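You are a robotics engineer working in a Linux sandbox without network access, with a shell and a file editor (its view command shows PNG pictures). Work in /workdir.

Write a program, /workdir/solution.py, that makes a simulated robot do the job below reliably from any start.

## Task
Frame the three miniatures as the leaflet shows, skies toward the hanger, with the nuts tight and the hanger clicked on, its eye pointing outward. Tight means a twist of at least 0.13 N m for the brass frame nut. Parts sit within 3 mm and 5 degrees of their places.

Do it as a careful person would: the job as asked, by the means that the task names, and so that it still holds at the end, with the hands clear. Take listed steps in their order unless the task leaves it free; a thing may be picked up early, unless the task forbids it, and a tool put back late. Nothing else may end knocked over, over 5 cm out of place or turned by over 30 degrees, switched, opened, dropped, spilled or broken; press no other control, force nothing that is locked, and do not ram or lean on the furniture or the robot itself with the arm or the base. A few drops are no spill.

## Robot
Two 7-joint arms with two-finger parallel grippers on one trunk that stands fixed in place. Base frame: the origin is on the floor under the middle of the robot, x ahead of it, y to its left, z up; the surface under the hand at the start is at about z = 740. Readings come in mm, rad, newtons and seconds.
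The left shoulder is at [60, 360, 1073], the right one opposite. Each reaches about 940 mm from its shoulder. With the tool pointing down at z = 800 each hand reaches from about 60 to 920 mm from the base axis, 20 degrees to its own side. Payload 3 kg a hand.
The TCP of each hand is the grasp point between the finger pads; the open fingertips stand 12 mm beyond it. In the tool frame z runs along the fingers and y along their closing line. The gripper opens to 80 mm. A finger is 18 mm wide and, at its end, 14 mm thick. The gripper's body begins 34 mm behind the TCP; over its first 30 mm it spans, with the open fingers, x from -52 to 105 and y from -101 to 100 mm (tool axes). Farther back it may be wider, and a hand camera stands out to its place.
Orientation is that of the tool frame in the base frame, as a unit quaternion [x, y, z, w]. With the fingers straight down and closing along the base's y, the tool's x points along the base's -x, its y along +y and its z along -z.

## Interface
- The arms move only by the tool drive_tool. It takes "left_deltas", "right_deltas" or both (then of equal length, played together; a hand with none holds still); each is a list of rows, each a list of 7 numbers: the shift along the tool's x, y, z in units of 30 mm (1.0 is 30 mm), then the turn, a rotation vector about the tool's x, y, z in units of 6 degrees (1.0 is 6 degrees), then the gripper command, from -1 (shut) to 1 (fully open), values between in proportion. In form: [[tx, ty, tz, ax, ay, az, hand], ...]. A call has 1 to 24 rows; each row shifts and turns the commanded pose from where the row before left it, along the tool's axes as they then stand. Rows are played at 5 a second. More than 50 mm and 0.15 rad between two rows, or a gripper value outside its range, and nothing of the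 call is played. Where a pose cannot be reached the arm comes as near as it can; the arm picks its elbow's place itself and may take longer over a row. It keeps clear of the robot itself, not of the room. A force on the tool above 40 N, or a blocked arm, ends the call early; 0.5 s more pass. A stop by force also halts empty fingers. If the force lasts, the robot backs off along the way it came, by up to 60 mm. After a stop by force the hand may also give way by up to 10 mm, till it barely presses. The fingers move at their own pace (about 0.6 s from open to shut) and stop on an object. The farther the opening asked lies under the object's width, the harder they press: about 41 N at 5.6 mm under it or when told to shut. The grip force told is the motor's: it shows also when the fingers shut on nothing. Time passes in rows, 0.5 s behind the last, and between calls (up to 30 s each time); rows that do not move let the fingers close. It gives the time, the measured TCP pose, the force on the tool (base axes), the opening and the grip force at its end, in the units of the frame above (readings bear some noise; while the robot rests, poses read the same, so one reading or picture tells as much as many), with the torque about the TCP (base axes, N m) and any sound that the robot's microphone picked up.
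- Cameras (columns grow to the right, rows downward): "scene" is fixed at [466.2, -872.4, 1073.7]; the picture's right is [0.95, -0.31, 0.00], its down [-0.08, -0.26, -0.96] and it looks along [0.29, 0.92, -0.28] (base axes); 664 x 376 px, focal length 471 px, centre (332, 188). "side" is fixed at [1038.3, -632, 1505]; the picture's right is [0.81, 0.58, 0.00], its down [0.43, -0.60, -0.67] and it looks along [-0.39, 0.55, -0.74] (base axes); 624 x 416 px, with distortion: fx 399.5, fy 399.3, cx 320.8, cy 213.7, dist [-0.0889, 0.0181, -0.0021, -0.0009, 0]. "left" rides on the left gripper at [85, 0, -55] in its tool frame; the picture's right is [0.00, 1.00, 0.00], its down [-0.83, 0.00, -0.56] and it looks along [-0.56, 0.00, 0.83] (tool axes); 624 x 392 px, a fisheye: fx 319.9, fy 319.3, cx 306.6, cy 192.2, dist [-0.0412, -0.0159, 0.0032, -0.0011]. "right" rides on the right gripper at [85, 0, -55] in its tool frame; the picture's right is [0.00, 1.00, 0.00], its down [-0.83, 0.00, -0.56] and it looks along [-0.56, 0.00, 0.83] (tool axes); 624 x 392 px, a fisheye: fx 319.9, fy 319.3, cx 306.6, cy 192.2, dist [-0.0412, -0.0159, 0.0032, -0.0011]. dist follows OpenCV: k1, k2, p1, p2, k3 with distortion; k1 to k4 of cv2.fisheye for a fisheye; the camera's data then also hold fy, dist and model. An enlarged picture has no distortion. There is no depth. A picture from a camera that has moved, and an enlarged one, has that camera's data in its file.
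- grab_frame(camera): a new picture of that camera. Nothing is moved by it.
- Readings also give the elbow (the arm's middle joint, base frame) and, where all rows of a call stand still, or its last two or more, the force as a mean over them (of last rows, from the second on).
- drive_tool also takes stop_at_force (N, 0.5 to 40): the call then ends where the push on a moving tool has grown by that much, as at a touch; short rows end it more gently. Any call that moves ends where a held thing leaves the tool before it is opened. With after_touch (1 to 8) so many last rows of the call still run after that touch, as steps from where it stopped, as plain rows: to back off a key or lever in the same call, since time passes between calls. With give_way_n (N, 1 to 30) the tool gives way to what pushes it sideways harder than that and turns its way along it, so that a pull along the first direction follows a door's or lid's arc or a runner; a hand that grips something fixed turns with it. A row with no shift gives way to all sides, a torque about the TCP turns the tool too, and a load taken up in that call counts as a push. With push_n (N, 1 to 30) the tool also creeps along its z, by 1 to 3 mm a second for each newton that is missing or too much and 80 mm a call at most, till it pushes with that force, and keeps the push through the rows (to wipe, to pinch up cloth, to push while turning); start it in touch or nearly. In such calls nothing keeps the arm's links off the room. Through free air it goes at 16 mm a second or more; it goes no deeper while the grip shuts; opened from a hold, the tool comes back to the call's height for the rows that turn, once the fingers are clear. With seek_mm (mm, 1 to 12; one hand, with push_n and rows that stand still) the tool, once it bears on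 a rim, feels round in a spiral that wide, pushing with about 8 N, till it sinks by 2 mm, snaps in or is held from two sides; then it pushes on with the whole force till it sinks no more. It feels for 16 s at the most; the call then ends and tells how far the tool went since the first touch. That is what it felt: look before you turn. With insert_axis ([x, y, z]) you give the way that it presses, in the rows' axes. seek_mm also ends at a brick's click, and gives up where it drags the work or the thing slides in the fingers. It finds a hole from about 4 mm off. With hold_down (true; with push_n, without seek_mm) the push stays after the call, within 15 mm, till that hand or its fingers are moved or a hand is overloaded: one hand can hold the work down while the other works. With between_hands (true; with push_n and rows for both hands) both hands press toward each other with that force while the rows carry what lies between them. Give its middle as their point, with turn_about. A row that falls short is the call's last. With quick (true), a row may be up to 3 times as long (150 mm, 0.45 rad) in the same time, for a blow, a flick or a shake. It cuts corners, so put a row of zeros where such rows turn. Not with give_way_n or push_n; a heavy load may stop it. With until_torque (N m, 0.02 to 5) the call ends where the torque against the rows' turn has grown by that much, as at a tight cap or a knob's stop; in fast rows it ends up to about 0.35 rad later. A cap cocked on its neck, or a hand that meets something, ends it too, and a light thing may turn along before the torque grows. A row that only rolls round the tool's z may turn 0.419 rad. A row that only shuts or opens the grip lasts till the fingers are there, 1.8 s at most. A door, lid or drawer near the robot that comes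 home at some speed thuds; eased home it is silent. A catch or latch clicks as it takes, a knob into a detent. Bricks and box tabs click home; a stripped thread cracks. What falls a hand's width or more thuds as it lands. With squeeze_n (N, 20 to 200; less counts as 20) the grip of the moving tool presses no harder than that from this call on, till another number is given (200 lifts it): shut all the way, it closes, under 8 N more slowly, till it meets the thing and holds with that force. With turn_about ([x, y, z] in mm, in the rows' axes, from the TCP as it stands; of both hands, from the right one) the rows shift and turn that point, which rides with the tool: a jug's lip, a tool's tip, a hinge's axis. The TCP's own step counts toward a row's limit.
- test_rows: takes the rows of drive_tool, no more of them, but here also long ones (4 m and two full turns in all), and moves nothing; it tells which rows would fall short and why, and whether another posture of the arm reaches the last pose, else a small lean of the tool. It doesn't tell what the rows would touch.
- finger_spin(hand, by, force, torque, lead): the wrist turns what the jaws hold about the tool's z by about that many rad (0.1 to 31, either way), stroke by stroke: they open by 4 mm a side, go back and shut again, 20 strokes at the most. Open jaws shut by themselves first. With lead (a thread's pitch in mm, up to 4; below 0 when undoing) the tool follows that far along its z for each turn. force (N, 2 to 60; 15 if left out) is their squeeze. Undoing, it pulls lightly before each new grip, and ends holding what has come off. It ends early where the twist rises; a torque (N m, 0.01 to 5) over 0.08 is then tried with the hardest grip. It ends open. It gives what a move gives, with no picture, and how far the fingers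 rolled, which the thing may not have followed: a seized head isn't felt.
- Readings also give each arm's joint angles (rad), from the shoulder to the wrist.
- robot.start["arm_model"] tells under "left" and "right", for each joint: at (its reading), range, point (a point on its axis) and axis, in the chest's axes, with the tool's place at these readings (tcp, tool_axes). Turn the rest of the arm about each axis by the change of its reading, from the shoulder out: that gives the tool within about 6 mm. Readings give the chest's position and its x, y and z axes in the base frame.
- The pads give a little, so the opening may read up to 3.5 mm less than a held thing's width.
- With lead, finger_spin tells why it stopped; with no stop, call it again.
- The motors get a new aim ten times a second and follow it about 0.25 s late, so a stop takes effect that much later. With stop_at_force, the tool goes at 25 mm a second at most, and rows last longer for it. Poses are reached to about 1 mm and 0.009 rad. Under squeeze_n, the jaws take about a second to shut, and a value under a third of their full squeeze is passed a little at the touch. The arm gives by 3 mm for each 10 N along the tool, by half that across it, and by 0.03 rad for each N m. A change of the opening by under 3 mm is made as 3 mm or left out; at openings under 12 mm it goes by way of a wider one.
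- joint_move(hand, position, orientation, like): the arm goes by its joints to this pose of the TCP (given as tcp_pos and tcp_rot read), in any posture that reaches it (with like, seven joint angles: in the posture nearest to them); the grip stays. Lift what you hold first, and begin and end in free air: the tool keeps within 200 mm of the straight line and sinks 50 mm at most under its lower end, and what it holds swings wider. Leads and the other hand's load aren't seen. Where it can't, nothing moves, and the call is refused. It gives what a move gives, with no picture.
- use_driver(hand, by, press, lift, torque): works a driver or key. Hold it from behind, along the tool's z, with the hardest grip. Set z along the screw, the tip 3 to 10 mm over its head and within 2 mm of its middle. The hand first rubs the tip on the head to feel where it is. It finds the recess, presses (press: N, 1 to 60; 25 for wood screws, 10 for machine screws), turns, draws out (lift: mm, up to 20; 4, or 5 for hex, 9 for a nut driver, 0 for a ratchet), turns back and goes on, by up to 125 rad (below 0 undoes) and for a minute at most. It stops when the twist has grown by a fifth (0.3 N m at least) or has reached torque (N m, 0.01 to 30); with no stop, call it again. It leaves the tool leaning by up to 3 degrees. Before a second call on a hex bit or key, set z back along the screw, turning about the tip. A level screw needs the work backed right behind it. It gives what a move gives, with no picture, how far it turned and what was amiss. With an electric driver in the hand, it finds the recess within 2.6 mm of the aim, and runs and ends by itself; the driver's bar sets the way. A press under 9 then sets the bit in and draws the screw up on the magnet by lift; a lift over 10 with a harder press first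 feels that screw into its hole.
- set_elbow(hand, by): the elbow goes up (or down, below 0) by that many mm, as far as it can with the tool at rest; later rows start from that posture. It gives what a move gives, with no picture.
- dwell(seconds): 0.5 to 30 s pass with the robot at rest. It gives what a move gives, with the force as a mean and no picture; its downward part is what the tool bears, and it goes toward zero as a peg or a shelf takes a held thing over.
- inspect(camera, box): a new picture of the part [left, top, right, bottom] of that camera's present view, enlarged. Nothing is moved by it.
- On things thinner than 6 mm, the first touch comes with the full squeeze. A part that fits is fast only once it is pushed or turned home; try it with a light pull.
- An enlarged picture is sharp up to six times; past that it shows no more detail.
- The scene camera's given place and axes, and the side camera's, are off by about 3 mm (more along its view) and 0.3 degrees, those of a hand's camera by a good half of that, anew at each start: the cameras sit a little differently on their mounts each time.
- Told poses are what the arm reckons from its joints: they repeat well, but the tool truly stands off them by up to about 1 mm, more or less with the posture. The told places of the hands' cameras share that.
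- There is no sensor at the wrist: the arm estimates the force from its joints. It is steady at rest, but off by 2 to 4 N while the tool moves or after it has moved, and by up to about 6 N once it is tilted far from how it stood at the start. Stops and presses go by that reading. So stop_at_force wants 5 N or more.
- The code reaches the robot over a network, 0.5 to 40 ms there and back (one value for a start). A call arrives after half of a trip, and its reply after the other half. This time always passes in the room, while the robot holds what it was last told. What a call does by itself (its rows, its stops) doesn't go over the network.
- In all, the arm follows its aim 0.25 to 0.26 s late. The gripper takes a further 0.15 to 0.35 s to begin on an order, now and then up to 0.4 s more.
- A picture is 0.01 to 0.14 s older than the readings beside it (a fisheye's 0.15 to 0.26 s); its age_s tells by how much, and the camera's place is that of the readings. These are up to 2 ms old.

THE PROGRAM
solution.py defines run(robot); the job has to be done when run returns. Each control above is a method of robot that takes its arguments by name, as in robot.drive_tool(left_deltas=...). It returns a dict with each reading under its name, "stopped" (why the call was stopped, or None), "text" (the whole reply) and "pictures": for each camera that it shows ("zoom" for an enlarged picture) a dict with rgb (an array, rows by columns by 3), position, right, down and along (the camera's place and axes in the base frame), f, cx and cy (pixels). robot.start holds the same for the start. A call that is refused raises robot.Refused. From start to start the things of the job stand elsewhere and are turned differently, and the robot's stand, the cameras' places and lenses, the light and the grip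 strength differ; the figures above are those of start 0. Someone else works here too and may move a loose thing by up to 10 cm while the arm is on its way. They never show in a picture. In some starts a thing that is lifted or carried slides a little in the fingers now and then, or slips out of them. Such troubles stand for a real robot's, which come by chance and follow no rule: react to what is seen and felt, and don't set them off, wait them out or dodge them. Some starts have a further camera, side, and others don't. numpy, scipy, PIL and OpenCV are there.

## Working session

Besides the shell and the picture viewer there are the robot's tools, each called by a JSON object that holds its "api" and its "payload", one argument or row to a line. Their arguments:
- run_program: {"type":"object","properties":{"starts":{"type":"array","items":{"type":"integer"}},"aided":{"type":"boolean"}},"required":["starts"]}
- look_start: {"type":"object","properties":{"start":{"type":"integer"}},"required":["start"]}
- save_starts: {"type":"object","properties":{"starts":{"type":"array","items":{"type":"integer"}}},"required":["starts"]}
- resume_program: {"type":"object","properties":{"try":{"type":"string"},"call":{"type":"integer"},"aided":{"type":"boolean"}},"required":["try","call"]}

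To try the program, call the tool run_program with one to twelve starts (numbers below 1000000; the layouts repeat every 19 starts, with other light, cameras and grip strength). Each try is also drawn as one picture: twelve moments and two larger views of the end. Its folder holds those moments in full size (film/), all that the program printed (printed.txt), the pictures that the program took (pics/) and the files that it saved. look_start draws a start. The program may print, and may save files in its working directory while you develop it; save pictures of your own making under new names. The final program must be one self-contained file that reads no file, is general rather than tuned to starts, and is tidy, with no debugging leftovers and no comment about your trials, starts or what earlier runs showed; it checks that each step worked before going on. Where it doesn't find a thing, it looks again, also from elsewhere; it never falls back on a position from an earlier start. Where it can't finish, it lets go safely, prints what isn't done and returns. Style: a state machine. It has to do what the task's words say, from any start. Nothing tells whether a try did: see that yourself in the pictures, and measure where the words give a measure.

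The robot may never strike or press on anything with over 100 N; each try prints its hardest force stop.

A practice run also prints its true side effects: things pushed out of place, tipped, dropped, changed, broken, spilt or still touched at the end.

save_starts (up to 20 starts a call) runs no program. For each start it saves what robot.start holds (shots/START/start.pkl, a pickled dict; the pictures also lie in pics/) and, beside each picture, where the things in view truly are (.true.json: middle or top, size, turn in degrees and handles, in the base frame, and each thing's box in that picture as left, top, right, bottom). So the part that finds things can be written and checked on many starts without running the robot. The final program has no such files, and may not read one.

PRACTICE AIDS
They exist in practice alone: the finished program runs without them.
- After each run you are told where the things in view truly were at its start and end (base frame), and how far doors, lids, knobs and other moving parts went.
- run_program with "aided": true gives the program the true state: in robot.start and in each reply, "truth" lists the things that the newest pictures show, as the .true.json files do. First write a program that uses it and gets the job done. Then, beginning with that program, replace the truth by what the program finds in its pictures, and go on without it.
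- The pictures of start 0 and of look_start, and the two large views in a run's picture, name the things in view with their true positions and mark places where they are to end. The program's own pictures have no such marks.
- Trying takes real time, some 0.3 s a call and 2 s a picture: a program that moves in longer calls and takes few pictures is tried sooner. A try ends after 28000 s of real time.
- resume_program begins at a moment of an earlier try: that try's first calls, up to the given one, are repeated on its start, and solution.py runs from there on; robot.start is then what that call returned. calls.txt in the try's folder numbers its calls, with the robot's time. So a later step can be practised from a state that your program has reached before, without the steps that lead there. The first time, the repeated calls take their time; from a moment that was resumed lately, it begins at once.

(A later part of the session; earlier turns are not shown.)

```bash
cd /workdir && cat src/a_geometry.py src/b_parts.py; cat dev/wrap.py dev/e12.py
```

```text
import contextlib
import copy
import functools
import itertools
from dataclasses import dataclass, replace

import cv2
import numpy as np
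from scipy.ndimage import grey_closing
from scipy.spatial.transform import Rotation


# ------------------------------------------------------------------ geometry
# A pose is a 4 x 4 matrix. Lengths are in mm, angles in degrees.

def shift(x=0.0, y=0.0, z=0.0):
    pose = np.eye(4)
    pose[:3, 3] = x, y, z
    return pose


def turn(x=0.0, y=0.0, z=0.0):
    """The pose that turns by a rotation vector."""
    pose = np.eye(4)
    pose[:3, :3] = cv2.Rodrigues(np.radians([x, y, z]))[0]
    return pose


def lying(x, y, z, yaw):
    return shift(x, y, z) @ turn(z=yaw)


def inverse(pose):
    return np.linalg.inv(pose)


def moved(pose, points):
    return np.asarray(points, float) @ pose[:3, :3].T + pose[:3, 3]


def rotation_vector(pose):
    return Rotation.from_matrix(pose[:3, :3]).as_rotvec(degrees=True)


def yaw_of(pose):
    return float(np.degrees(np.arctan2(-pose[0, 1], pose[1, 1])))


def lean_of(pose):
    return float(np.degrees(np.arccos(min(1.0, abs(pose[2, 2])))))


def tip_of(pose):
    """How far a thing is from upright."""
    return lean_of(pose) if pose[2, 2] > 0 else 180 - lean_of(pose)


def roll_of(pose):
    """How far the y axis, along which the fingers close, is from level."""
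    return float(np.degrees(np.arcsin(min(1.0, abs(pose[2, 1])))))


def levelled(pose):
    return lying(*pose[:3, 3], yaw_of(pose))


def wrapped(angle, period=360.0):
    return (angle + period / 2) % period - period / 2


def apart(a, b):
    """How far two poses are apart when seen from above."""
    return float(np.hypot(*(a[:2, 3] - b[:2, 3])))


def box(x, y, z):
    """A box as its two corners; each side is a (low, high) pair or a size about zero."""
    return np.array([s if isinstance(s, tuple) else (-s / 2, s / 2) for s in (x, y, z)], float).T


def corners(solid):
    return np.array(list(itertools.product(*solid.T)))


def grid(xs, ys, z):
    return np.stack([*np.meshgrid(xs, ys, indexing="ij"), np.full((len(xs), len(ys)), z)], axis=-1)


def outline(points, z):
    """The edges of a closed level polygon."""
    ring = np.array([(x, y, z) for x, y in points], float)
    return list(zip(ring, np.roll(ring, -1, axis=0)))


def rectangle(length, width, z):
    x, y = length / 2, width / 2
    return outline([(x, y), (-x, y), (-x, -y), (x, -y)], z)


def circle(x, y, z, diameter, sides=24):
    angles = np.arange(sides) * 2 * np.pi / sides
    radius = diameter / 2 / np.cos(np.pi / sides)
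    return outline(zip(x + radius * np.cos(angles), y + radius * np.sin(angles)), z)


def hidden(points, eye, pose, solids, margin):
    """Which points the boxes at that pose, grown by the margin, hide from the eye."""
    back = inverse(pose)
    points, eye = moved(back, points), moved(back, eye)
    rays = eye - points + 1e-9
    covered = np.zeros(len(points), bool)
    for low, high in solids:
        a, b = (low - margin - points) / rays, (high + margin - points) / rays
        enter, leave = np.minimum(a, b).max(axis=1), np.maximum(a, b).min(axis=1)
        covered |= (enter < leave) & (leave > 0) & (enter < 1)
    return covered


FINGERS_DOWN = turn(y=180)


def tool_pose(x, y, z, yaw=0.0, tilt=0.0):
    """Fingers down, closing along y at yaw 0; a positive tilt raises the camera's side."""
    return lying(x, y, z, yaw) @ FINGERS_DOWN @ turn(y=tilt)



# ------------------------------------------------------------------ the kit and the hand

class Shape:
    """The boxes that a thing fills, and points along its edges. Posts are upright cylinders,
    (x, y, diameter, bottom, top), whose sides show as edges only where a look grazes them."""

    def __init__(self, solids, edges, posts=(), spacing=2.0):
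        lines = [(a, b, (0, 0)) for a, b in edges]
        for (x, y, diameter, *heights), angle in itertools.product(posts, np.radians(range(0, 360, 10))):
            outward = np.array([np.cos(angle), np.sin(angle)])
            lines.append((*[(*((x, y) + outward * diameter / 2), z) for z in heights], outward))
        rows = []
        for start, end, outward in lines:
            way = np.subtract(end, start)
            length = np.linalg.norm(way)
            shares = np.linspace(0, 1, max(1, int(length / spacing)) + 2)[1:-1]
            rows += [(*(start + share * way), *(way / length), *outward) for share in shares]
        self.solids = solids
        self.points, self.tangents, self.outward = np.split(np.array(rows), [3, 6], axis=1)

    def bounds(self, margin):
        points = np.r_[self.points, np.reshape(self.solids, (-1, 3))]
        return np.array([points.min(axis=0) - margin, points.max(axis=0) + margin])

    def skin(self):
        """Points on its edges, its corners and its top faces."""
        tops = [grid(*(np.arange(low[k] + 4, high[k], 8) for k in (0, 1)), high[2]) for low, high in self.solids]
        return np.concatenate([self.points, *map(corners, self.solids), *(top.reshape(-1, 3) for top in tops)])

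    def covered(self, other, pose):
        """This shape, hidden where the other one lies on it."""
        shape = copy.copy(self)
        shape.solids = self.solids + [np.sort(moved(pose, solid), axis=0) for solid in other.solids]
        return shape

    def joined(self, other, pose):
        shape = self.covered(other, pose)
        shape.points = np.r_[self.points, moved(pose, other.points)]
        shape.tangents = np.r_[self.tangents, other.tangents @ pose[:3, :3].T]
        shape.outward = np.r_[self.outward, other.outward @ pose[:2, :2].T]
        return shape


def mirrored(solids, axis):
    """The boxes together with their mirror images."""
    flip = np.where(np.arange(3) == axis, -1, 1)
    return [*solids, *(np.sort(solid * flip, axis=0) for solid in solids)]


def cylinder(x, y, diameter, z):
    """Boxes that nearly fill an upright cylinder."""
    return [box(diameter * np.cos(angle), diameter * np.sin(angle), z) + (x, y, 0)
            for angle in np.radians([15, 30, 45, 60, 75])]


def flat_shape(bottom, top):
    return Shape([box(79.85, 55.9, (0, top))], rectangle(79.85, 55.9, top) + rectangle(79.85, 55.9, bottom))


def spacer_shape():
    solids = [box((32, 39.95), 55.95, (0, 3.9)), box(79.9, (21, 27.97), (0, 3.9))]
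    edges = [rectangle(*size, z) for size in ((79.9, 55.95), (64, 42)) for z in (0.5, 3.9)]
    return Shape(mirrored(solids[:1], 0) + mirrored(solids[1:], 1), sum(edges, []))


def bar_shape():
    solids = [box(56, 18, (0, 7.5)), box(131.8, 25.9, (7.5, 11.9)), box(70.5, 25.9, (7.5, 16.85))]
    edges = rectangle(56, 18, 0) + rectangle(131.8, 25.9, 7.5) + rectangle(70.5, 25.9, 16.85)
    for side in (-1, 1):
        edges += [np.add(edge, (side * 50.575, 0, 0)) for edge in rectangle(30.65, 25.9, 11.9)]
    return Shape(solids, edges)


def rail_shape():
    holes = circle(76, 0, 9.9, 7.5, 16) + circle(-76, 0, 9.9, 7.5, 16)
    return Shape([box(273.8, 29.9, (0, 9.9))], rectangle(273.8, 29.9, 9.9) + holes)


def nut_shape():
    head = circle(0, 0, 13, 19.6, 48) + circle(0, 0, 13, 6.6) + circle(0, 0, 4.4, 20.4)
    boss = circle(0, 0, 0, 12.8) + circle(0, 0, 0, 6.6)
    solids = cylinder(0, 0, 20, (4, 12.5)) + cylinder(0, 0, 13, (0, 13))
    return Shape(solids, head + boss, [(0, 0, 21, 4.4, 12.5)], 1.5)


def hanger_shape():
    cap = circle(0, 0, 12, 18, 48) + circle(0, 0, 9.2, 18, 32) + circle(0, 0, 0.5, 18, 48) + circle(0, 0, 0, 8.6)
    eye = circle(18, 0, 3, 19.6, 48) + circle(18, 0, 3, 13.85, 36)
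    return Shape(cylinder(0, 0, 18, (0, 12)) + cylinder(18, 0, 19, (0, 3)), cap + eye, [(0, 0, 18, 0, 11)], 1)


def frame_shape():
    top, pocket, channel, half_width, end = 21.85, 40.72, 28.58, 28.84, 123.5
    rim, teeth = [(channel, -end)], [-end]
    for y in sorted(POCKETS):
        low, high = y - half_width, y + half_width
        rim += [(channel, low), (pocket, low), (pocket, high), (channel, high)]
        teeth += [low, high]
    rim, teeth = rim + [(channel, end)], teeth + [end]
    edges = outline(rim + [(-x, -y) for x, y in rim], top)
    edges += rectangle(131.6, 273.9, top) + rectangle(131.6, 273.9, 0)
    edges += outline([(66, -15.9), (95.9, -15.9), (95.9, 15.9), (66, 15.9)], 9.7)[:3]
    side = [box((pocket, 65.8), 273.9, (0, top))]
    side += [box((channel, pocket), span, (0, top)) for span in zip(teeth[::2], teeth[1::2])]
    solids = mirrored(side, 0) + mirrored([box(131.6, (end, 136.95), (0, top))], 1)
    solids += [box(90, 260, (0, 10)), box((60, 95.9), 31.8, (0, 9.7)), box((79, 85), 6, (0, 19))]
    solids += [box(4, 4, (0, STUD_TOP)) + (x, y, 0) for x, y in STUDS]
    return Shape(solids, edges, [(x, y, 6, 22, 40) for x, y in STUDS], 3)


def post_shape(diameter, length, bevel, edges=()):
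    """A stud or peg with a bevelled tip, from the middle of that tip."""
    solids = cylinder(0, 0, diameter, (-length, -bevel)) + cylinder(0, 0, diameter - 2, (-length, 0))
    tip = circle(0, 0, 0, diameter - 2) + circle(0, 0, -bevel, diameter)
    return Shape(solids, tip + list(edges), [(0, 0, diameter, -length, -2)], 0.7)


@dataclass(eq=False)
class Kind:
    name: str
    shape: Shape
    count: int
    period: float            # it looks the same after this turn; 0 if it is round
    swatches: list           # points on it, each with its tint less the table's
    width: float = 56.0      # between the fingers
    tips: float = 0.0        # how high above its underside the fingertips hold it
    lead_in: float = 0.0     # how high above its seat it first meets the frame
    slack: float = 3.0       # how high above its seat it may seem to stop and yet be in
    tilts: tuple = (0, 4, 8, 12)  # of the hand that seats it
    slides: tuple = (0,)     # of the grip along it
    standoff: float = 55.0   # from how far above the grip it is looked at
    tumble: tuple = (55, 25)  # how far it may come to lie turned about its x and y after a fall

    def __post_init__(self):
        self.radius = np.hypot(*self.shape.points[:, :2].T).max()
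        self.swing = np.degrees(4 / self.radius) if self.period else 0  # moves its rim by 4 mm
        self.skin = self.shape.skin()
        self.sure = 0.88 if self.width == 56 else 0.82  # the merit that a clear sight of it has at least


TABLE, RACK_TOP = 740.0, 752.0
POCKETS = (76, 0, -76)
STUDS = ((51, 76), (-51, -76), (-51, 76), (51, -76))
STUD_TOP = 42.0
STUD = post_shape(6.0, 9, 1.5)
PEG = post_shape(8.0, 9, 1.1)


def miniature(name, sky, ground):
    swatches = [((x, y, 5), tint) for x, tint in ((30, sky), (-30, ground)) for y in (-15, 15)]
    return Kind(f"{name} miniature", TILE, 1, 360, swatches, tips=0.5, lead_in=12)


TILE = flat_shape(0.45, 4.95)
WALNUT, BEECH, CREAM = (0.39, -0.03, -0.14), (0.33, -0.12, 0.03), (0.17, 0.11, 0.15)
BRASS, STEEL = (0.37, -0.7), (0.15, 0.2)
PINK = miniature("pink", (0.46, 0.43), (0.12, 0.19))
BLUE = miniature("blue", (-0.23, 0.62), (-0.19, -0.3))
ORANGE = miniature("orange", (0.87, -0.27), (0.38, 0.16))
SPACER = Kind("spacer", spacer_shape(), 3, 180, [((x, 0, 4), CREAM) for x in (-36, 36)], tips=0.2, lead_in=7)
PANE = Kind("pane", flat_shape(0.7, 2.8), 3, 180, [], tips=-0.2, lead_in=3)
BAR = Kind("bar", bar_shape(), 4, 180, [((x, 0, 11), WALNUT) for x in (-50, 0, 50)], width=26, tips=9,
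           lead_in=8, tilts=(0, 8, 16), slides=(0, 15), tumble=(180, 20))
RAIL = Kind("rail", rail_shape(), 2, 180, [((x, 0, 10), WALNUT) for x in (-120, -40, 40, 120)], width=30,
            tips=2.5, lead_in=20, slack=2.2, tilts=(0, 6), standoff=110, tumble=(45, 9))
NUT = Kind("nut", nut_shape(), 4, 0, [((x, 0, 13), BRASS) for x in (-6.5, 6.5)], width=21, tips=3,
           lead_in=10, slack=7.8, tilts=(0,), tumble=(180, 0))
HANGER = Kind("hanger", hanger_shape(), 1, 360, [((0, 0, 12), STEEL)], width=18, tips=3, lead_in=9,
              slack=8.4, tilts=(0,), tumble=(180, 45))
FRAME = Kind("frame", frame_shape(), 1, 360, standoff=110,
             swatches=[((x, side * y, z), BEECH) for x, y, z in ((-20, 131, 22), (20, 131, 22), (88, 8, 10))
                       for side in (-1, 1)])
FLATS = (PINK, BLUE, ORANGE, SPACER, PANE)
KINDS = (FRAME, RAIL, BAR, *FLATS, NUT, HANGER)
# Where the fingers, closing along its x, may take a part that has tumbled, and how wide it is there.
PIVOTS = {NUT: [((0, 0, 8.5), 21)], HANGER: [((9.4, 0, 5), 36.8)],
          BAR: [*(((0, 0, z), 70.5) for z in range(18, 25)), ((0, 0, 0), 56)]}
NUT_PITCH, HANGER_TOP = 1.0, 12.0
TIGHT = 0.13  # N m

# The leaflet's steps: each part with its seat in the frame, whose x points to the hanger.
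LEAFLET = ([(kind, shift(0, y, 10)) for kind, y in zip((PINK, BLUE, ORANGE), POCKETS)]
           + [(SPACER, shift(0, y, 15)) for y in POCKETS]
           + [(PANE, shift(0, y, 19)) for y in POCKETS]
           + [(BAR, shift(0, y, 14.2)) for y in (114, 38, -38, -114)]
           + [(RAIL, lying(x, 0, 22, 90)) for x in (51, -51)]
           + [(NUT, shift(x, y, 32)) for x, y in STUDS]
           + [(HANGER, shift(81.9, 0, 10))])

FINGERTIP, OPEN = 12.4, 80.0
LONG_REACH = (0, 8, 16, 24, 30, 36, 40)  # tilts of the hand that lengthen its reach
SWING = (-33, -16, 0, 16, 32, 48)        # tilts at which its fingers still get down to the table
HAND_BODY = [box((-40, 36), 210, (-150, -31)), box((-56, 36), 210, (-150, -51)),
             *(box((32, x), 58, (-150, z)) for x, z in ((78, -41), (93, -50), (116, -66)))]  # with its camera


def finger_shape(gap):
    edges = [((8.24, 1.5, 9.84), (8.24, 12.5, 9.84)), ((8.77, 9.51, 6.2), (8.77, 9.51, -5.8)),
             ((8.81, 14.39, 5.2), (8.81, 14.46, -5.8)), ((8.0, 8.1, -6.06), (-8.0, 8.1, -6.06)),
             ((-8.41, 1.0, -5.87), (-8.41, 7.5, -5.87)), ((9.08, 16.72, -7.8), (9.78, 21.98, -16.8)),
             ((-9.2, 9.06, -7.8), (-10.01, 14.28, -16.8))]
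    return Shape([], [[(x, side * (gap / 2 + y - 0.05), z) for x, y, z in edge]
                      for edge in edges for side in (-1, 1)], spacing=0.7)


def hand_blockers(gap):
    """What the hand hides from its own camera."""
    finger = [box(20, (-1, 15.5), (-12, 13)), box(22, (8, 23), (-16, -4)), box(24, (13, 30), (-42, -12))]
    return [box((-45, 23), 200, (-100, -32.5))] + mirrored(np.add(finger, (0, gap / 2, 0)), 1)


def hand_solids(gap, tip=FINGERTIP):
    """The room that the hand takes up."""
    finger = [box(13, (0, 14.5), (0, tip)), box(18, (0, 14.5), (-40, tip - 2.4)),
              box(20, (0, 22), (-40, -7)), box(22, (0, 29), (-40, -17))]
    return HAND_BODY + mirrored(np.add(finger, (0, gap / 2, 0)), 1)



# ---- practice wrapper
import pickle, time, os, lzma, traceback
np.set_printoptions(precision=2, suppress=True, linewidth=200)
def kind_named(n): return [k for k in KINDS if k.name == n][0]
class _P(pickle.Pickler):
    def persistent_id(s, o):
        if isinstance(o, Kind): return ('kind', o.name)
        if isinstance(o, Proxy): return ('robot', 0)
        if isinstance(o, type) and globals().get(o.__name__) is o and o.__name__ in ('Job','Arm','Scene','Planner','Thing','Load','Pick','Grip','Step','Fit'): return ('cls', o.__name__)
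class _U(pickle.Unpickler):
    def persistent_load(s, p): return kind_named(p[1]) if p[0] == 'kind' else globals()[p[1]] if p[0] == 'cls' else DEV.get('robot')
DEV = {}
class Proxy:
    def __init__(s, r): s.r = r; s.start = s.last = r.start; s.Refused = r.Refused; s.n = 0
    def __getattr__(s, name):
        def call(**kw):
            s.n += 1; rep = getattr(s.r, name)(**kw)
            if rep.get('truth'): DEV['truth'] = rep['truth']
            if 'left_tcp_pos' not in rep: return rep
            s.last = rep
            ex = ' | '.join(l for l in s.last['text'].split('\n') if not l.startswith(('left_', 'right_', 'chest', 'time:', 'left joints', 'right joints')))
            h = kw.get('hand') or kw.get('camera') or ('left' if 'left_deltas' in kw else 'right')
            if h in ('left', 'right'): print(s.n, name, h, s.last[h + '_tcp_pos'], s.last[h + '_ft_force'], s.last[h + '_torque'], s.last[h + '_finger_gap'], 'q', np.round(np.degrees(s.last[h + '_joint angles'][:3])).astype(int).tolist(), ex[:300], file=DEV['calls'], flush=True)
            return s.last
        return call
def log(*a):
    print('  ', *[round(float(x), 2) if isinstance(x, (float, np.floating)) else x for x in a], file=DEV.get('log'), flush=True)
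def checkpoint(job, state):
    n = DEV['robot'].n
    print(f'{n} {state.__name__} [{20 - len(job.steps)}] t={DEV["robot"].last["time"]:.0f} real={time.time() - DEV["t0"]:.0f}', file=DEV['log'], flush=True)
    room = job.scene.room; lens = [a.lens for a in job.arms]
    for a in job.arms: a.lens = {**a.lens, 'rgb': np.zeros((*a.lens['rgb'].shape[:2], 0))}
    clutter, job.scene.clutter = job.scene.clutter, None
    if room is not None: job.scene.room = cv2.imencode('.png', np.minimum(room, 40).astype(np.uint8))[1]
    with open(f'ck/{n:04d}_{state.__name__}.pkl', 'wb') as f: _P(f).dump(job)
    job.scene.room, job.scene.clutter = room, clutter
    if 'hook' in globals(): hook(job, state)
def restore(path):
    job = _U(open(path, 'rb')).load()
    if job.scene.room is not None: job.scene.room = cv2.imdecode(job.scene.room, 0).astype(np.float32)
    if job.scene.room is not None: job.scene.clutter = TopView.points[::4, ::4][job.scene.room[::4, ::4] == 0] - (0, 0, 2)
    return job
_picture = Arm.picture
def _pic(s, points=None):
    p = _picture(s, points)
    pickle.dump(dict({k: v for k, v in p.items() if k != 'rgb'}, tool=s.pose, gap=s.gap, hand=s.name, mount=s.mount, error=s.mount_error, tint=s.table_tint, truth=DEV.get('truth'),
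                     jpg=cv2.imencode('.webp', p['rgb'], [cv2.IMWRITE_WEBP_QUALITY, 101])[1]), open(f'ck/{DEV["robot"].n:04d}.view', 'wb'))
    return p
Arm.picture = _pic
def run(robot):
    os.makedirs('ck', exist_ok=True)
    DEV.update(robot=Proxy(robot), log=open('log.txt', 'w'), calls=open('log_calls.txt', 'w'), t0=time.time())
    if globals().get('RESUME'):
        job = restore(RESUME); fresh = Job.__new__(Job)
        job.prepare = None; del job.prepare
        Job.prepare = getattr(Job, RESUME.split('/')[-1][5:-4])
        if 'patch' in globals(): patch(job)
    else: job = Job(DEV['robot'])
    try:
        job.run()
        if 'after' in globals(): after(job)
    except Exception as e:
        traceback.print_exc(file=DEV['log']); print('CRASH', repr(e)[:200])
_play = Arm.play
def play(self, poses, **options):
    if 'rng' not in DEV:
        DEV['rng'] = np.random.default_rng(int(abs(self.robot.start['left_tcp_pos'][0] * 10 + self.robot.start['right_tcp_pos'][1] * 1000)) + SEED)
    rng = DEV['rng']
    if not self.load or options or apart(poses[0], poses[-1]) < 60 or rng.random() > CHANCE.get(self.load.kind.name, CHANCE['']) or DEV.get('dropped') == DEV['seated']:
        return _play(self, poses, **options)
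    DEV['dropped'] = DEV['seated']
    while len(poses) > 18: _play(self, poses[:8]); poses = poses[8:]
    j = len(poses) - 1 - int(rng.integers(0, min(len(poses), 11)))
    rows = []; poses = (poses + poses[-1:] * 3)[:j + 4]
    for n, pose in enumerate(poses):
        step, self.aim = inverse(self.aim) @ pose, pose
        rows.append(np.r_[step[:3, 3] / 30, rotation_vector(step) / 6, -1 if n < j else min(1, 2 * (self.load.gap + 5) / OPEN - 1)].tolist())
    log('INJECT', self.load.kind.name)
    self.read(self.robot.drive_tool(**{f'{self.name}_deltas': rows}))
    return _play(self, [self.aim] * 2)
Arm.play = play
def hook(job, state): DEV['seated'] = len(job.scene.seated)
SEED, CHANCE = 0, {'': 0.35, 'hanger': 0.8, 'nut': 0.45}
```

```bash
cd /workdir && cat src/c_fitting.py src/d_finding.py
```

```text
# ------------------------------------------------------------------ pictures

def fisheye_pixels(rays, lens):
    """Where rays, given in the camera's axes, fall in a fisheye picture."""
    sideways = np.hypot(rays[..., 0], rays[..., 1]) + 1e-9
    angle = np.arctan2(sideways, rays[..., 2])
    radius = angle * np.polyval([*lens["dist"][::-1], 1.0], np.minimum(angle, 1.2) ** 2)
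    flat = rays[..., :2] * (radius / sideways)[..., None]
    return flat * (lens["f"], lens["fy"]) + (lens["cx"], lens["cy"])


def camera_pose(picture):
    pose = np.eye(4)
    pose[:3] = np.c_[picture["right"], picture["down"], picture["along"], picture["position"]]
    return pose


def sample(image, pixels):
    """The image's values at a two-dimensional array of pixel positions."""
    return cv2.remap(image, pixels.astype(np.float32), None, cv2.INTER_LINEAR,
                     borderMode=cv2.BORDER_REPLICATE)


def tint_of(rgb):
    """Red and blue against green, which light and shade leave much the same, then the brightness."""
    return np.log(rgb + 8.0) @ np.float32([[1, 0, 0], [-1, -1, 0.3], [0, 1, 0]])


class View:
    """A picture with its camera, and the things known to stand in its way as (pose, boxes)."""

    def __init__(self, picture, pose, blockers=(), table_tint=None):
        self.picture, self.pose, self.blockers, self.table_tint = picture, pose, list(blockers), table_tint
        self.eye = pose[:3, 3]
        self.image = cv2.GaussianBlur(picture["rgb"].astype(np.float32), (0, 0), 0.8)
        self.size = np.array(self.image.shape[1::-1])
        self.slopes = [cv2.Sobel(self.image, -1, *order, scale=1 / 8) for order in ((1, 0), (0, 1))]

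    def project(self, points):
        rays, lens = moved(inverse(self.pose), points), self.picture
        if lens.get("model") == "fisheye":
            return fisheye_pixels(rays, lens) - 0.5
        flat = rays[..., :2] / np.maximum(rays[..., 2:], 1e-3)
        return flat * lens["f"] + (lens["cx"] - 0.5, lens["cy"] - 0.5)

    def scale_at(self, point):
        """Pixels to a mm."""
        return self.picture["f"] / np.linalg.norm(point - self.eye)

    def colours(self, points):
        return sample(self.image, self.project(points)[None])[0]

    def shows(self, points):
        pixels = self.project(points)
        seen = ((pixels > 3) & (pixels < self.size - 4)).all(axis=1)
        rays = points - self.eye
        seen &= rays @ self.pose[:3, 2] > 0.58 * np.linalg.norm(rays, axis=1)
        for pose, solids in self.blockers:
            seen[seen] = ~hidden(points[seen], self.eye, pose, solids, 0.0)
        return seen


# ------------------------------------------------------------------ fitting edges

@dataclass
class Fit:
    pose: np.ndarray
    support: float     # the share of the visible edges that the picture bears out
    marks: np.ndarray  # the pixel and the normal of each edge point that it bears out


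def nudge(step):
    return shift(*step[:3]) @ turn(*step[3:])


def facing(shape, eye):
    """Which of a shape's edge points can be seen from an eye given in its own axes."""
    sight = (eye - shape.points)[:, :2]
    seen = np.abs((sight * shape.outward).sum(axis=1)) <= np.sin(np.radians(5)) * np.hypot(*sight.T)
    seen[seen] = ~hidden(shape.points[seen], eye, np.eye(4), shape.solids, -0.02)
    return seen


def balanced(normals):
    """Weights for edge points, such that edges count alike whichever way they run."""
    inertia = normals.T @ normals + 0.1 * np.eye(normals.shape[1])
    return (normals @ np.linalg.inv(inertia) * normals).sum(axis=1) / 2


def visible_edges(view, shape, pose):
    seen = facing(shape, moved(inverse(pose), view.eye))
    seen[seen] = view.shows(moved(pose, shape.points[seen]))
    return seen


def edge_geometry(view, shape, pose, chosen):
    """Pixels and normals of edge points, and how the pixels move with a nudge of the pose."""
    points = shape.points[chosen]
    pixels = view.project(moved(pose, points))
    along = view.project(moved(pose, points + 0.1 * shape.tangents[chosen])) - pixels
    normals = along[:, ::-1] * (1, -1) / (np.linalg.norm(along, axis=1, keepdims=True) + 1e-9)
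    motion = [(view.project(moved(pose @ nudge(step), points)) - pixels) * 100 for step in np.eye(6) / 100]
    return pixels, normals, np.stack(motion, axis=-1)


def edge_offsets(view, pixels, normals, reach):
    """How far along each normal the likeliest edge lies, and how sure that edge is (0 to 1)."""
    steps = np.arange(-reach - 1, reach + 1.1, 0.5)
    line = pixels[:, None] + steps[:, None] * normals[:, None]
    tangents = normals[:, ::-1] * (1, -1)
    slopes = [np.mean([sample(slope, line + aside * tangents[:, None]) for aside in (-3, -1, 1, 3)], axis=0)
              for slope in view.slopes]
    strength, slant = (np.linalg.norm(np.einsum("kpsc,pk->psc", slopes, way), axis=2) for way in (normals, tangents))
    before, peak, after = strength[:, :-2], strength[:, 1:-1], strength[:, 2:]
    merit = np.sqrt(peak) * np.exp(-0.5 * (steps[1:-1] / reach) ** 2) * ((peak >= before) & (peak > after))
    rows, best = np.arange(len(pixels)), merit.argmax(axis=1)
    before, peak, after = before[rows, best], peak[rows, best], after[rows, best]
    between = 0.25 * (after - before) / np.maximum(2 * peak - before - after, 1e-6)
    sure = np.clip((peak - 1.7 * slant[rows, best + 1] - 0.2) / 1.2, 0, 1) * (merit[rows, best] > 0)
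    return steps[best + 1] + np.clip(between, -0.5, 0.5), sure


def search_poses(view, shape, pose, spans, count):
    """The poses, within the spans of a nudge, whose edges lie best on those of the picture."""
    chosen = np.flatnonzero(visible_edges(view, shape, pose))
    if len(chosen) < 8:
        return [pose]
    pixels, normals, motion = edge_geometry(view, shape, pose, chosen[::1 + len(chosen) // 200])
    travel = np.sqrt((motion ** 2).sum(axis=1).mean(axis=0)) * spans
    pitch = 1.5
    while np.prod(2 * np.round(travel / pitch) + 1) > 8000:
        pitch *= 1.15
    counts = np.round(travel / pitch).astype(int)
    axes = [np.arange(-n, n + 1) * span / max(n, 1) for n, span in zip(counts, spans)]
    steps = np.stack(np.meshgrid(*axes, indexing="ij"), axis=-1).reshape(-1, 6)
    at = (pixels + np.tensordot(steps, motion, (1, 2))).astype(np.float32)
    slope = sum(sample(cv2.GaussianBlur(view.slopes[k], (0, 0), pitch / 2), at)
                * normals[:, k, None].astype(np.float32) for k in (0, 1))
    strength = np.linalg.norm(slope, axis=2)
    remoteness = ((steps / np.maximum(spans, 1e-6)) ** 2).sum(axis=1)
    score = (strength / (strength + 2.5)).mean(axis=1) - 0.01 * remoteness
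    found = []
    for _ in range(count):
        best = np.argmax(score)
        found.append(pose @ nudge(steps[best]))
        score[np.abs(at[:, ::8] - at[best, ::8]).max(axis=(1, 2)) < 3 * pitch] = -1
    return found


def fit_pose(view, shape, pose, freedom, reach=3.5):
    """Pull the shape's edges onto those of the picture; freedom is how far each of the six
    coordinates of a nudge is expected to be off."""
    stiffness = np.diag(1 / np.maximum(freedom, 1e-3) ** 2)
    step = np.zeros(6)
    for within in (reach, reach, 0.6 * reach, 2.0, 2.0):
        now = pose @ nudge(step)
        chosen = visible_edges(view, shape, now)
        if chosen.sum() < 8:
            return Fit(pose, 0.0, np.zeros((0, 4)))
        pixels, normals, motion = edge_geometry(view, shape, now, chosen)
        offsets, sure = edge_offsets(view, pixels, normals, within)
        effect = np.einsum("pk,pkj->pj", normals, motion)
        change = np.zeros(6)
        for tolerance in np.linspace(1.5 * within, 0.6 * within, 5):
            misses = offsets - effect @ change
            weights = sure * np.clip(1 - (misses / tolerance) ** 2, 0, 1) ** 2
            information = effect.T @ (effect * weights[:, None]) + stiffness
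            change = np.linalg.solve(information, effect.T @ (weights * offsets) - stiffness @ step)
        step = step + change
    borne_out = sure * (np.abs(offsets - effect @ change) < 0.9)
    return Fit(pose @ nudge(step), float(balanced(normals) @ borne_out), np.c_[pixels, normals][borne_out > 0.5])


def find_pose(view, shape, guess, spans, freedom):
    """The best fit at the guess or within the spans round it."""
    best = fit_pose(view, shape, guess, freedom)
    for rough in search_poses(view, shape, guess, np.array(spans, float), 4):
        if best.support > 0.93:
            break
        for fine in search_poses(view, shape, rough, np.divide(spans, 4), 2):
            fit = fit_pose(view, shape, fine, freedom)
            if fit.support > best.support + 0.02:
                best = fit
    return best


# ------------------------------------------------------------------ finding things

HEADINGS = 12  # the ways in which an edge may run in a picture


@dataclass(eq=False)
class Thing:
    kind: Kind
    pose: np.ndarray
    eye: np.ndarray = None  # where it was seen from, if its distance from there is uncertain
    astray: bool = False    # whether it fell or was pushed there

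    @property
    def middle(self):
        return moved(self.pose, self.kind.shape.bounds(0).mean(axis=0))


def some_of(weights, count):
    """So many indices, evenly spread according to the weights."""
    return np.searchsorted(np.cumsum(weights), (np.arange(count) + 0.5) * np.sum(weights) / count)


def haze_of(view, rgb):
    """How a pane changes the colours that are seen through it."""
    red, blue, brightness = view.table_tint
    glass = np.exp(brightness / 0.3 + np.array([red + 0.22, 0.17, blue + 0.28]))
    return np.sqrt(0.62 * rgb ** 2 + 0.38 * np.float32(glass) ** 2) - rgb


def agreement(seen, expected):
    """1 where two changes of colour are the same, -1 where they are opposite."""
    return 2 * (seen * expected).sum(axis=-1) / ((seen * seen + expected * expected).sum(axis=-1) + 10)


def note_table_tints(views):
    """Find the table's tint in each view of one camera; its hue is the commonest one."""
    points = grid(np.arange(450, 900, 6.0), np.arange(-450, 650, 6.0), TABLE).reshape(-1, 3)
    tints = [tint_of(view.colours(points[view.shows(points)])) for view in views]
    counts, *bins = np.histogram2d(*np.concatenate(tints)[:, :2].T, bins=100, range=[(-1, 1)] * 2)
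    peak = np.unravel_index(cv2.GaussianBlur(counts, (0, 0), 2).argmax(), counts.shape)
    hue = [bins[k][peak[k]] + 0.01 for k in (0, 1)]
    for view, tint in zip(views, tints):
        misses = np.hypot(*(tint[:, :2] - hue).T)
        view.table_tint = np.median(tint[misses < misses.min() + 0.08], axis=0)


class TopView:
    """The table as seen from straight above, each part of it from the nearest view."""
    PITCH = 1.5
    points = grid(np.arange(250, 1080, PITCH), np.arange(-720, 870, PITCH), TABLE + 14)

    def __init__(self, views):
        self.views = views
        size = self.points.shape[:2]
        self.source, nearest = np.full(size, -1), np.full(size, 550.0)
        self.tints, self.edges, self.haze = (np.zeros((*size, depth), np.float32) for depth in (3, 2, 2))
        for index, view in enumerate(views):
            pixels = view.project(self.points)
            margin = np.minimum(pixels, view.size - pixels).min(axis=2)
            distance = np.linalg.norm(self.points[..., :2] - view.eye[:2], axis=2) + 5 * np.maximum(0, 50 - margin)
            best = distance < nearest
            best[best] = view.shows(self.points[best])
            rgb = sample(view.image, pixels)
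            nearest[best], self.source[best] = distance[best], index
            self.tints[best] = tint_of(cv2.blur(rgb, (3, 3))[best]) - view.table_tint
            self.edges[best], self.haze[best] = (layer[best] for layer in self.edge_fields(view, rgb))
        bare = (np.linalg.norm(self.tints[..., :2], axis=2) < 0.13) & (self.source >= 0)
        self.bare = cv2.morphologyEx(np.uint8(bare), cv2.MORPH_OPEN, np.ones((7, 7)))
        between = np.maximum.accumulate(self.bare) & np.maximum.accumulate(self.bare[::-1])[::-1]
        self.on_table = (cv2.dilate(between, np.ones((21, 1))) > 0) & (self.source >= 0) & (self.points[..., 0] < 1020)

    @classmethod
    def cells(cls, points):
        cells = np.round((points - cls.points[0, 0])[:, :2] / cls.PITCH)
        return tuple(np.clip(cells, 0, np.subtract(cls.points.shape[:2], 1)).T.astype(np.int32))

    @staticmethod
    def edge_fields(view, rgb):
        """Edges as vectors about 1 long: all of them, at twice the angle at which they run, and
        those that glass would make, running with the glass to their left."""
        dx, dy = (cv2.Sobel(rgb, -1, *order, scale=1 / 8) for order in ((0, 1), (1, 0)))
        haze = haze_of(view, rgb) / 3
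        hazy = np.dstack([(dy * haze).sum(axis=2), -(dx * haze).sum(axis=2)])
        hazy *= 2 / (dx * dx + dy * dy + haze * haze + 0.5).sum(axis=2, keepdims=True)
        dx, dy = dx / (rgb + 20), dy / (rgb + 20)
        doubled = np.dstack([(dy * dy - dx * dx).sum(axis=2), -2 * (dx * dy).sum(axis=2)])
        return doubled / (dx * dx + dy * dy + 0.02 ** 2).sum(axis=2, keepdims=True), hazy

    def matches(self, kind):
        """The places where the outline and the colours of that kind of thing show, the clearest first."""
        shape, stride = kind.shape, 1 if kind.radius < 60 else 2
        pitch, count = self.PITCH * stride, 50 * stride
        on_top = some_of((shape.tangents[:, 2] == 0) & (shape.points[:, 2] > 1)
                         & ~hidden(shape.points, (0, 0, 1e5), np.eye(4), shape.solids, -0.2), count)
        marks = [*(point for point, _ in kind.swatches), *shape.points[on_top]]
        edges, fold = (self.haze, 1) if kind is PANE else (self.edges, 2)
        edges = 100 * cv2.GaussianBlur(edges, (0, 0), 0.7 * stride)[::stride, ::stride]
        border, (rows, columns, _) = int(kind.radius / pitch) + 2, edges.shape
        layers = [np.pad(np.int16(edges @ (np.cos(angle), np.sin(angle))), border)
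                  for angle in np.radians(np.arange(0, 360, 10 * fold))]
        colours = [np.pad(np.int16(40 * count / len(kind.swatches) * cv2.blur(likeness, (3, 3))), border)
                   for likeness in likenesses(self.tints[::stride, ::stride], kind)]
        best, best_yaw = np.zeros((rows, columns), np.int16), np.zeros((rows, columns))
        for yaw in np.arange(0, max(kind.period, 1), np.degrees(1.7 * pitch / kind.radius)):
            cells = np.round(moved(turn(z=yaw), marks)[:, :2] / pitch).astype(int) + border
            headings = np.degrees(np.arctan2(shape.tangents[on_top, 1], shape.tangents[on_top, 0])) + yaw
            score = np.zeros_like(best)
            for (row, column), layer in zip(cells, colours + [layers[round(h / 10) % len(layers)] for h in headings]):
                score += layer[row:row + rows, column:column + columns]
            best_yaw[score > best] = yaw
            best = np.maximum(best, score)
        points, source, on_table = (a[::stride, ::stride] for a in (self.points, self.source, self.on_table))
< truncated lines 299-361 >
...d or (surveyed and other.kind in FLATS and thing.kind in FLATS):
            offset = np.abs(other.middle - thing.middle) @ (1, 1, 0.3)
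            askew = np.linalg.norm(np.cross(other.pose[:3, 0], thing.pose[:3, 0])) * bool(thing.kind.period)
            if offset + askew * thing.kind.radius < (15 if surveyed or thing.kind not in FLATS else 5):
                return True
    return False


def tint_miss(seen, tint):
    return np.linalg.norm(seen[..., :len(tint)] - tint, axis=-1) / (0.07 + 0.3 * np.hypot(*tint[:2]))


def likenesses(tints, kind):
    """For each of the kind's swatches, how much the tints look like it."""
    return [np.exp(-0.5 * tint_miss(tints, tint) ** 2) for _, tint in kind.swatches]


def haziness(view, pose):
    """The share of a pane's rim across which the colours change as glass changes them."""
    rim, inward = PANE.shape.points, np.cross((0, 0, 1), PANE.shape.tangents) * (1.2 + 2 / view.scale_at(pose[:3, 3]))
    inside, outside = (view.colours(moved(pose, rim + step)) for step in (inward, -inward))
    seen, expected, shown = inside - outside, haze_of(view, outside), view.shows(moved(pose, rim - inward))
    hazy = (agreement(seen, expected) > 0.5) & (np.ptp(seen - expected, axis=1) < 18)
    return (hazy & shown).sum() / (shown.sum() + 1)


def unlikeness(view, kind, pose):
    """How far the colours at that pose are from those of that kind; under 1 they agree."""
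    if kind is PANE:  # glass lets no stark contrast through
        face = grid(np.arange(-36, 36, 0.7), np.arange(-24, 24, 0.7), 3.0)
        rgb, near = sample(view.image, view.project(moved(pose, face))) + 5, np.ones((7, 7))
        least, usual = np.percentile(cv2.erode(rgb.min(axis=2), near) / cv2.dilate(rgb.max(axis=2), near), (1.5, 50))
        return max(0, 0.8 - haziness(view, pose)) + max(0, 0.8 - usual) + 14 * max(0, 0.42 - least)
    patch = grid(*[np.linspace(-0.1, 0.1, 5) * min(kind.radius, 35)] * 2, 0.0).reshape(-1, 3)
    patches = [(moved(pose, patch + point), tint) for point, tint in kind.swatches]
    return np.mean([tint_miss(np.median(tint_of(view.colours(points)), axis=0) - view.table_tint, tint)
                    for points, tint in patches if view.shows(points).mean() > 0.5] or 1)


def heading_of(dx, dy, count=HEADINGS):
    return np.rint(np.arctan2(dy, dx) * (HEADINGS / np.pi)).astype(int) % count


class Backdrop:
    """What the known things account for: the room that they fill, and their edges in a view."""

    def __init__(self, view, things, leaflet):
        self.view, self.things = view, things
        points = np.concatenate([moved(thing.pose, thing.kind.skin) for thing in things])
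        self.tops = np.maximum(self.relief(points), RACK_TOP)
        self.floor = cv2.erode(self.relief(np.r_[points, leaflet]), np.ones((15, 15)))

    @staticmethod
    def relief(points):
        heights = np.full(TopView.points.shape[:2], TABLE)
        np.maximum.at(heights, TopView.cells(points), points[:, 2])
        return cv2.dilate(heights, np.ones((9, 9)))

    def edges(self):
        """For each heading, the pixels where a known edge runs that way."""
        view, edges = self.view, np.zeros((HEADINGS, *self.view.size[::-1]), np.uint8)
        for thing in self.things:
            spans = np.multiply((7, 7, 0, 0, 0, thing.kind.swing), 0.3 if thing.eye is None else 1)
            fit = find_pose(view, thing.kind.shape, thing.pose, spans, (2, 2, 2, 0.5, 0.5, thing.kind.swing))
            scale = view.scale_at(thing.middle)
            for u, v, across, along in fit.marks if fit.support > 0.5 else ():
                ends = [np.int32((u + way * along + 0.5, v - way * across + 0.5)) for way in (-2 * scale, 2 * scale)]
                for heading in heading_of(along, -across) + np.array([-1, 0, 1]):
                    cv2.line(edges[heading % HEADINGS], *ends, 1, max(4, int(1.3 * scale)))
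        return edges

    def merit(self, kind, fit):
        """The fit's merit, less what speaks against it: it sinks into things, floats, or has no edges of its own."""
        points = moved(fit.pose, kind.skin)
        cells, leeway = TopView.cells(points), 2 + 2 / self.view.scale_at(points[0]) + 40 / kind.radius
        misplaced = max(np.percentile(self.floor[cells] - points[:, 2], 98), (points[:, 2] - self.tops[cells]).min())
        u, v, across, along = fit.marks.T
        known = self.edges[heading_of(along, -across), np.int32(v + 0.5), np.int32(u + 0.5)].sum() / (len(u) + 1)
        borrowed = max(0, known - 0.45) + (0.4 - haziness(self.view, fit.pose) if kind is PANE else 0)
        self.last = misplaced - leeway, haziness(self.view, fit.pose) if kind is PANE else known  # DEV
        return merit_of(self.view, kind, fit) - 0.04 * max(0, misplaced - leeway) - 0.35 * borrowed


class Search:
    """Looks for a thing that may lie anyhow: poses are drawn at random, and the likeliest are
    bettered in small steps until their edges lie on those of the picture."""
    POINTS = 36

    def __init__(self, backdrop, kind, centre, radius):
        self.backdrop, self.view, self.kind, self.centre, self.radius = backdrop, backdrop.view, kind, centre, radius
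        self.random = np.random.default_rng(0)
        self.tops = cv2.dilate(backdrop.tops, np.ones((int(kind.radius),) * 2))
        shape, (low, high) = kind.shape, kind.shape.bounds(0)
        self.middle, self.half = (low + high) / 2, (high - low) / 2
        self.sights = Rotation.random(150, 0).apply((0, 0, 1))
        chosen = []
        for sight in self.sights:
            seen = facing(shape, self.middle + 300 * sight)
            chosen.append(some_of(balanced(np.cross(shape.tangents, sight) * seen[:, None]), self.POINTS))
        patches = np.reshape([point for point, _ in kind.swatches], (-1, 3))
        self.points = np.float32([(np.r_[shape.points[some], patches] - self.middle).T for some in chosen])
        self.tangents = np.float32([shape.tangents[some].T for some in chosen])

    def edge_distances(self, length):
        """For each heading, how far the pixels are from an edge of that length that runs that way: from
        any such edge, and from one that no known thing accounts for. A pane's edges run round it."""
        x, y = np.meshgrid(*[np.arange(-length // 2, length // 2 + 1)] * 2)
        image, strengths, hazes = self.view.image, [], []
        for angle in np.arange(HEADINGS) * np.pi / HEADINGS:
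            cos, sin = np.float32([np.cos(angle), np.sin(angle)])
            line = np.exp(-(x * sin - y * cos) ** 2 - (x * x + y * y) * 4 / length ** 2)
            slope = cv2.filter2D(self.view.slopes[0] * sin - self.view.slopes[1] * cos, -1, line / line.sum())
            strengths.append(np.linalg.norm(slope / (image + 20), axis=2))
            hazes.append(agreement(3.5 * slope, haze_of(self.view, image)))
        edges, known = strengths > 0.75 * cv2.dilate(np.max(strengths, axis=0), np.ones((3, 3))), self.backdrop.edges
        if self.kind is PANE:
            edges, known = np.concatenate([edges & (np.multiply(hazes, side) > 0.6) for side in (1, -1)]), np.r_[known, known]
        else:
            edges &= np.greater(strengths, 0.02)
        return np.minimum([[cv2.distanceTransform(np.uint8(layer), cv2.DIST_L2, 3) for layer in layers]
                           for layers in (~edges, ~edges | known)], 999)

    def scores(self, nearness, likeness, turns, places):
        """How well the poses, given in the camera's axes, lie on the maps of edges and colours."""
        lens, (width, height) = self.view.picture, self.view.size
        turns, places = np.float32(turns), np.float32(places)
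        sights = (np.einsum("nij,ni->nj", turns, -places) @ np.float32(self.sights.T)).argmax(axis=1)
        points = turns @ self.points[sights] + places[..., None]
        (x, y, z), (dx, dy, dz) = points.swapaxes(0, 1), (turns @ self.tangents[sights]).swapaxes(0, 1)
        x, y, count = x / z, y / z, self.POINTS
        headings = heading_of(dx - x[:, :count] * dz, dy - y[:, :count] * dz, len(nearness))
        columns = np.clip(x * lens["f"] + lens["cx"], 0, width - 1).astype(int)
        rows = np.clip(y * lens["f"] + lens["cy"], 0, height - 1).astype(int)
        edges = nearness[headings, rows[:, :count], columns[:, :count]].mean(axis=1)
        colours = sum(like[rows[:, k], columns[:, k]] / len(likeness) for k, like in enumerate(likeness, count))
        return edges + 0.4 * colours - self.doubts(turns, places, points[..., ::6])

    def doubts(self, turns, places, points):
        """How much speaks against poses: that they sink into things, float, or are seen edge on."""
        up, faces = self.view.pose[2, :3], self.half.min() / self.half
        points, middles = moved(self.view.pose, points.swapaxes(1, 2).reshape(-1, 3)), moved(self.view.pose, places)
        sunk = (self.backdrop.floor[TopView.cells(points)] - points[:, 2]).reshape(len(turns), -1).max(axis=1)
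        lowest = middles[:, 2] - np.abs(up @ turns) @ self.half
        misplaced = np.max([sunk, TABLE - lowest, lowest - self.tops[TopView.cells(middles)]], axis=0)
        area = np.abs(np.einsum("nij,ni->nj", turns, places)) @ faces / np.linalg.norm(places, axis=1)
        return 0.03 * np.maximum(0, misplaced - 4) + (area < 0.45)

    def draw(self, count):
        """Random poses on the table or on what lies there, in the camera's axes."""
        shares = self.random.uniform(-1, 1, (count, 6))
        shares[:, 1:4] *= self.random.choice([0, 0.5, 1, 1], (count, 3))
        turns = Rotation.from_euler("ZYX", shares[:, :3] * (180, *self.kind.tumble[::-1]), degrees=True).as_matrix()
        places = self.centre + self.radius * shares[:, :2:-1]
        floor, tops = (heights[TopView.cells(places)] for heights in (self.backdrop.floor, self.tops))
        places[:, 2] = np.maximum(floor + self.half.min(), TABLE + np.abs(turns[:, 2]) @ self.half)
        places[:, 2] += np.minimum(tops - floor, 25) * np.abs(shares[:, 3])
        back = inverse(self.view.pose)
        return back[:3, :3] @ turns, moved(back, places)

    def vary(self, turns, places, step):
        levers = np.maximum(np.sqrt(self.half @ self.half - self.half ** 2), 15)
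        turned = Rotation.from_rotvec(self.random.normal(size=places.shape) * step / levers).as_matrix()
        depth = self.random.normal(size=(len(places), 1)) * step * min(0.006, 0.4 / self.kind.radius)
        return turns @ turned, places * (1 + depth) + self.random.normal(size=places.shape) * step / 2

    def poses(self):
        """The likeliest poses within the radius of the centre, with their scores."""
        scale, coarse = self.view.scale_at(self.centre), min(5, self.kind.radius / 5)
        distances = self.edge_distances(2 * int(scale * coarse))
        colours = likenesses(tint_of(self.view.image) - self.view.table_tint, self.kind)
        turns, places = self.draw(int(np.clip(600 * (self.radius / coarse) ** 2, 8e4, 8e5)))
        for blur, count in zip(np.geomspace(coarse, 0.7, 4), (1500, 500, 150, 40)):
            anywhere, unknown = np.exp(-0.5 * (distances / np.float32(blur * scale)) ** 2)
            nearness = np.float32([near - 0.5 * cv2.blur(near, (int(8 * blur * scale),) * 2)
                                   for near in np.maximum(0.5 * anywhere, unknown)])
            nearness[:, [0, -1]] = nearness[..., [0, -1]] = 0.1
            maps = nearness, [cv2.blur(like, (int(blur * scale) + 1,) * 2) for like in colours]
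            scores = np.concatenate([self.scores(*maps, turns[k:k + 5000], places[k:k + 5000])
                                     for k in range(0, len(turns), 5000)])
            best = self.distinct(turns, places, scores)[:count]
            turns, places, scores = turns[best], places[best], scores[best]
            for step in np.geomspace(blur, blur / 4, 60):
                new_turns, new_places = self.vary(turns, places, step)
                new_scores = self.scores(*maps, new_turns, new_places)
                better = new_scores > scores
                turns[better], places[better] = new_turns[better], new_places[better]
                scores[better] = new_scores[better]
        for index in self.distinct(turns, places, scores):
            pose = shift(*places[index])
            pose[:3, :3] = turns[index]
            yield self.view.pose @ pose @ shift(*-self.middle), scores[index]

    def distinct(self, turns, places, scores):
        """The indices of the poses from the best down, less those that are much like a better one."""
        order = np.argsort(-scores)[:20000]
        cells = np.c_[20 * places[order, :2] / places[order, 2:], turns[order, :, 2]] * 21 / np.sqrt(self.radius)
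        return order[np.sort(np.unique(np.rint(cells), axis=0, return_index=True)[1])]


def merit_of(view, kind, fit):
    """How well edges and colours bear out a fit; 1 at the most."""
    shown = view.shows(moved(fit.pose, kind.shape.points)).mean()
    return fit.support * min(1, 0.35 + shown) - 0.25 * max(0, unlikeness(view, kind, fit.pose) - 0.7)


def sightings(backdrop, kind, centre, radius, seats=()):
    """Things that lie anyhow within the radius of the centre, or in a seat, as (merit, pose), the likeliest first."""
    found = []
    for pose, score in [*Search(backdrop, kind, centre, radius).poses(), *((seat, 0.5) for seat in seats)]:
        fit = fit_pose(backdrop.view, kind.shape, pose, (2, 2, 2, 4, 4, kind.swing))
        found.append((score, backdrop.merit(kind, fit), fit.pose))
    return [sighting[1:] for sighting in sorted(found, key=lambda sighting: -sum(sighting[:2]))]


def examine(backdrop, thing):
    """How surely a close view shows the thing, and its pose; it may lie on something, or lean on it."""
    view, kind = backdrop.view, thing.kind
    eye = view.eye if thing.eye is None else thing.eye

    def guesses():
        spans = (7, 7, 5, 0, 0, 1.2 * kind.swing)
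        yield from ((thing.pose @ turn(z=yaw), spans) for yaw in range(0, 360, 45 if kind is HANGER else 360))
        yield from ((at_height(thing.pose, eye, z), spans) for z in (TABLE + 2, RACK_TOP))
        yield from ((pose, (2, 2, 5, 0, 0, 0)) for _, pose in sightings(backdrop, kind, thing.middle, 25)[:6])

    best, pose = 0, thing.pose
    for guess, spans in guesses():
        fit = find_pose(view, kind.shape, guess, spans, (3, 3, 2, 3, 3, kind.swing))
        merit = merit_of(view, kind, fit)
        if thing.astray or merit < kind.sure:
            merit = backdrop.merit(kind, fit)
        if merit > best + 0.03 and not is_among(Thing(kind, fit.pose), backdrop.things):
            best, pose = merit, fit.pose
        if best > kind.sure + 0.1 * thing.astray:
            break
    log("examine", kind.name, best, (inverse(thing.pose) @ pose)[:3, 3], pose[:3, 3], tip_of(pose))  # DEV
    if kind.radius * np.radians(tip_of(pose)) < 1.2:
        pose = fit_pose(view, kind.shape, levelled(pose), (1, 1, 1, 0, 0, kind.swing)).pose
    return best, pose
```

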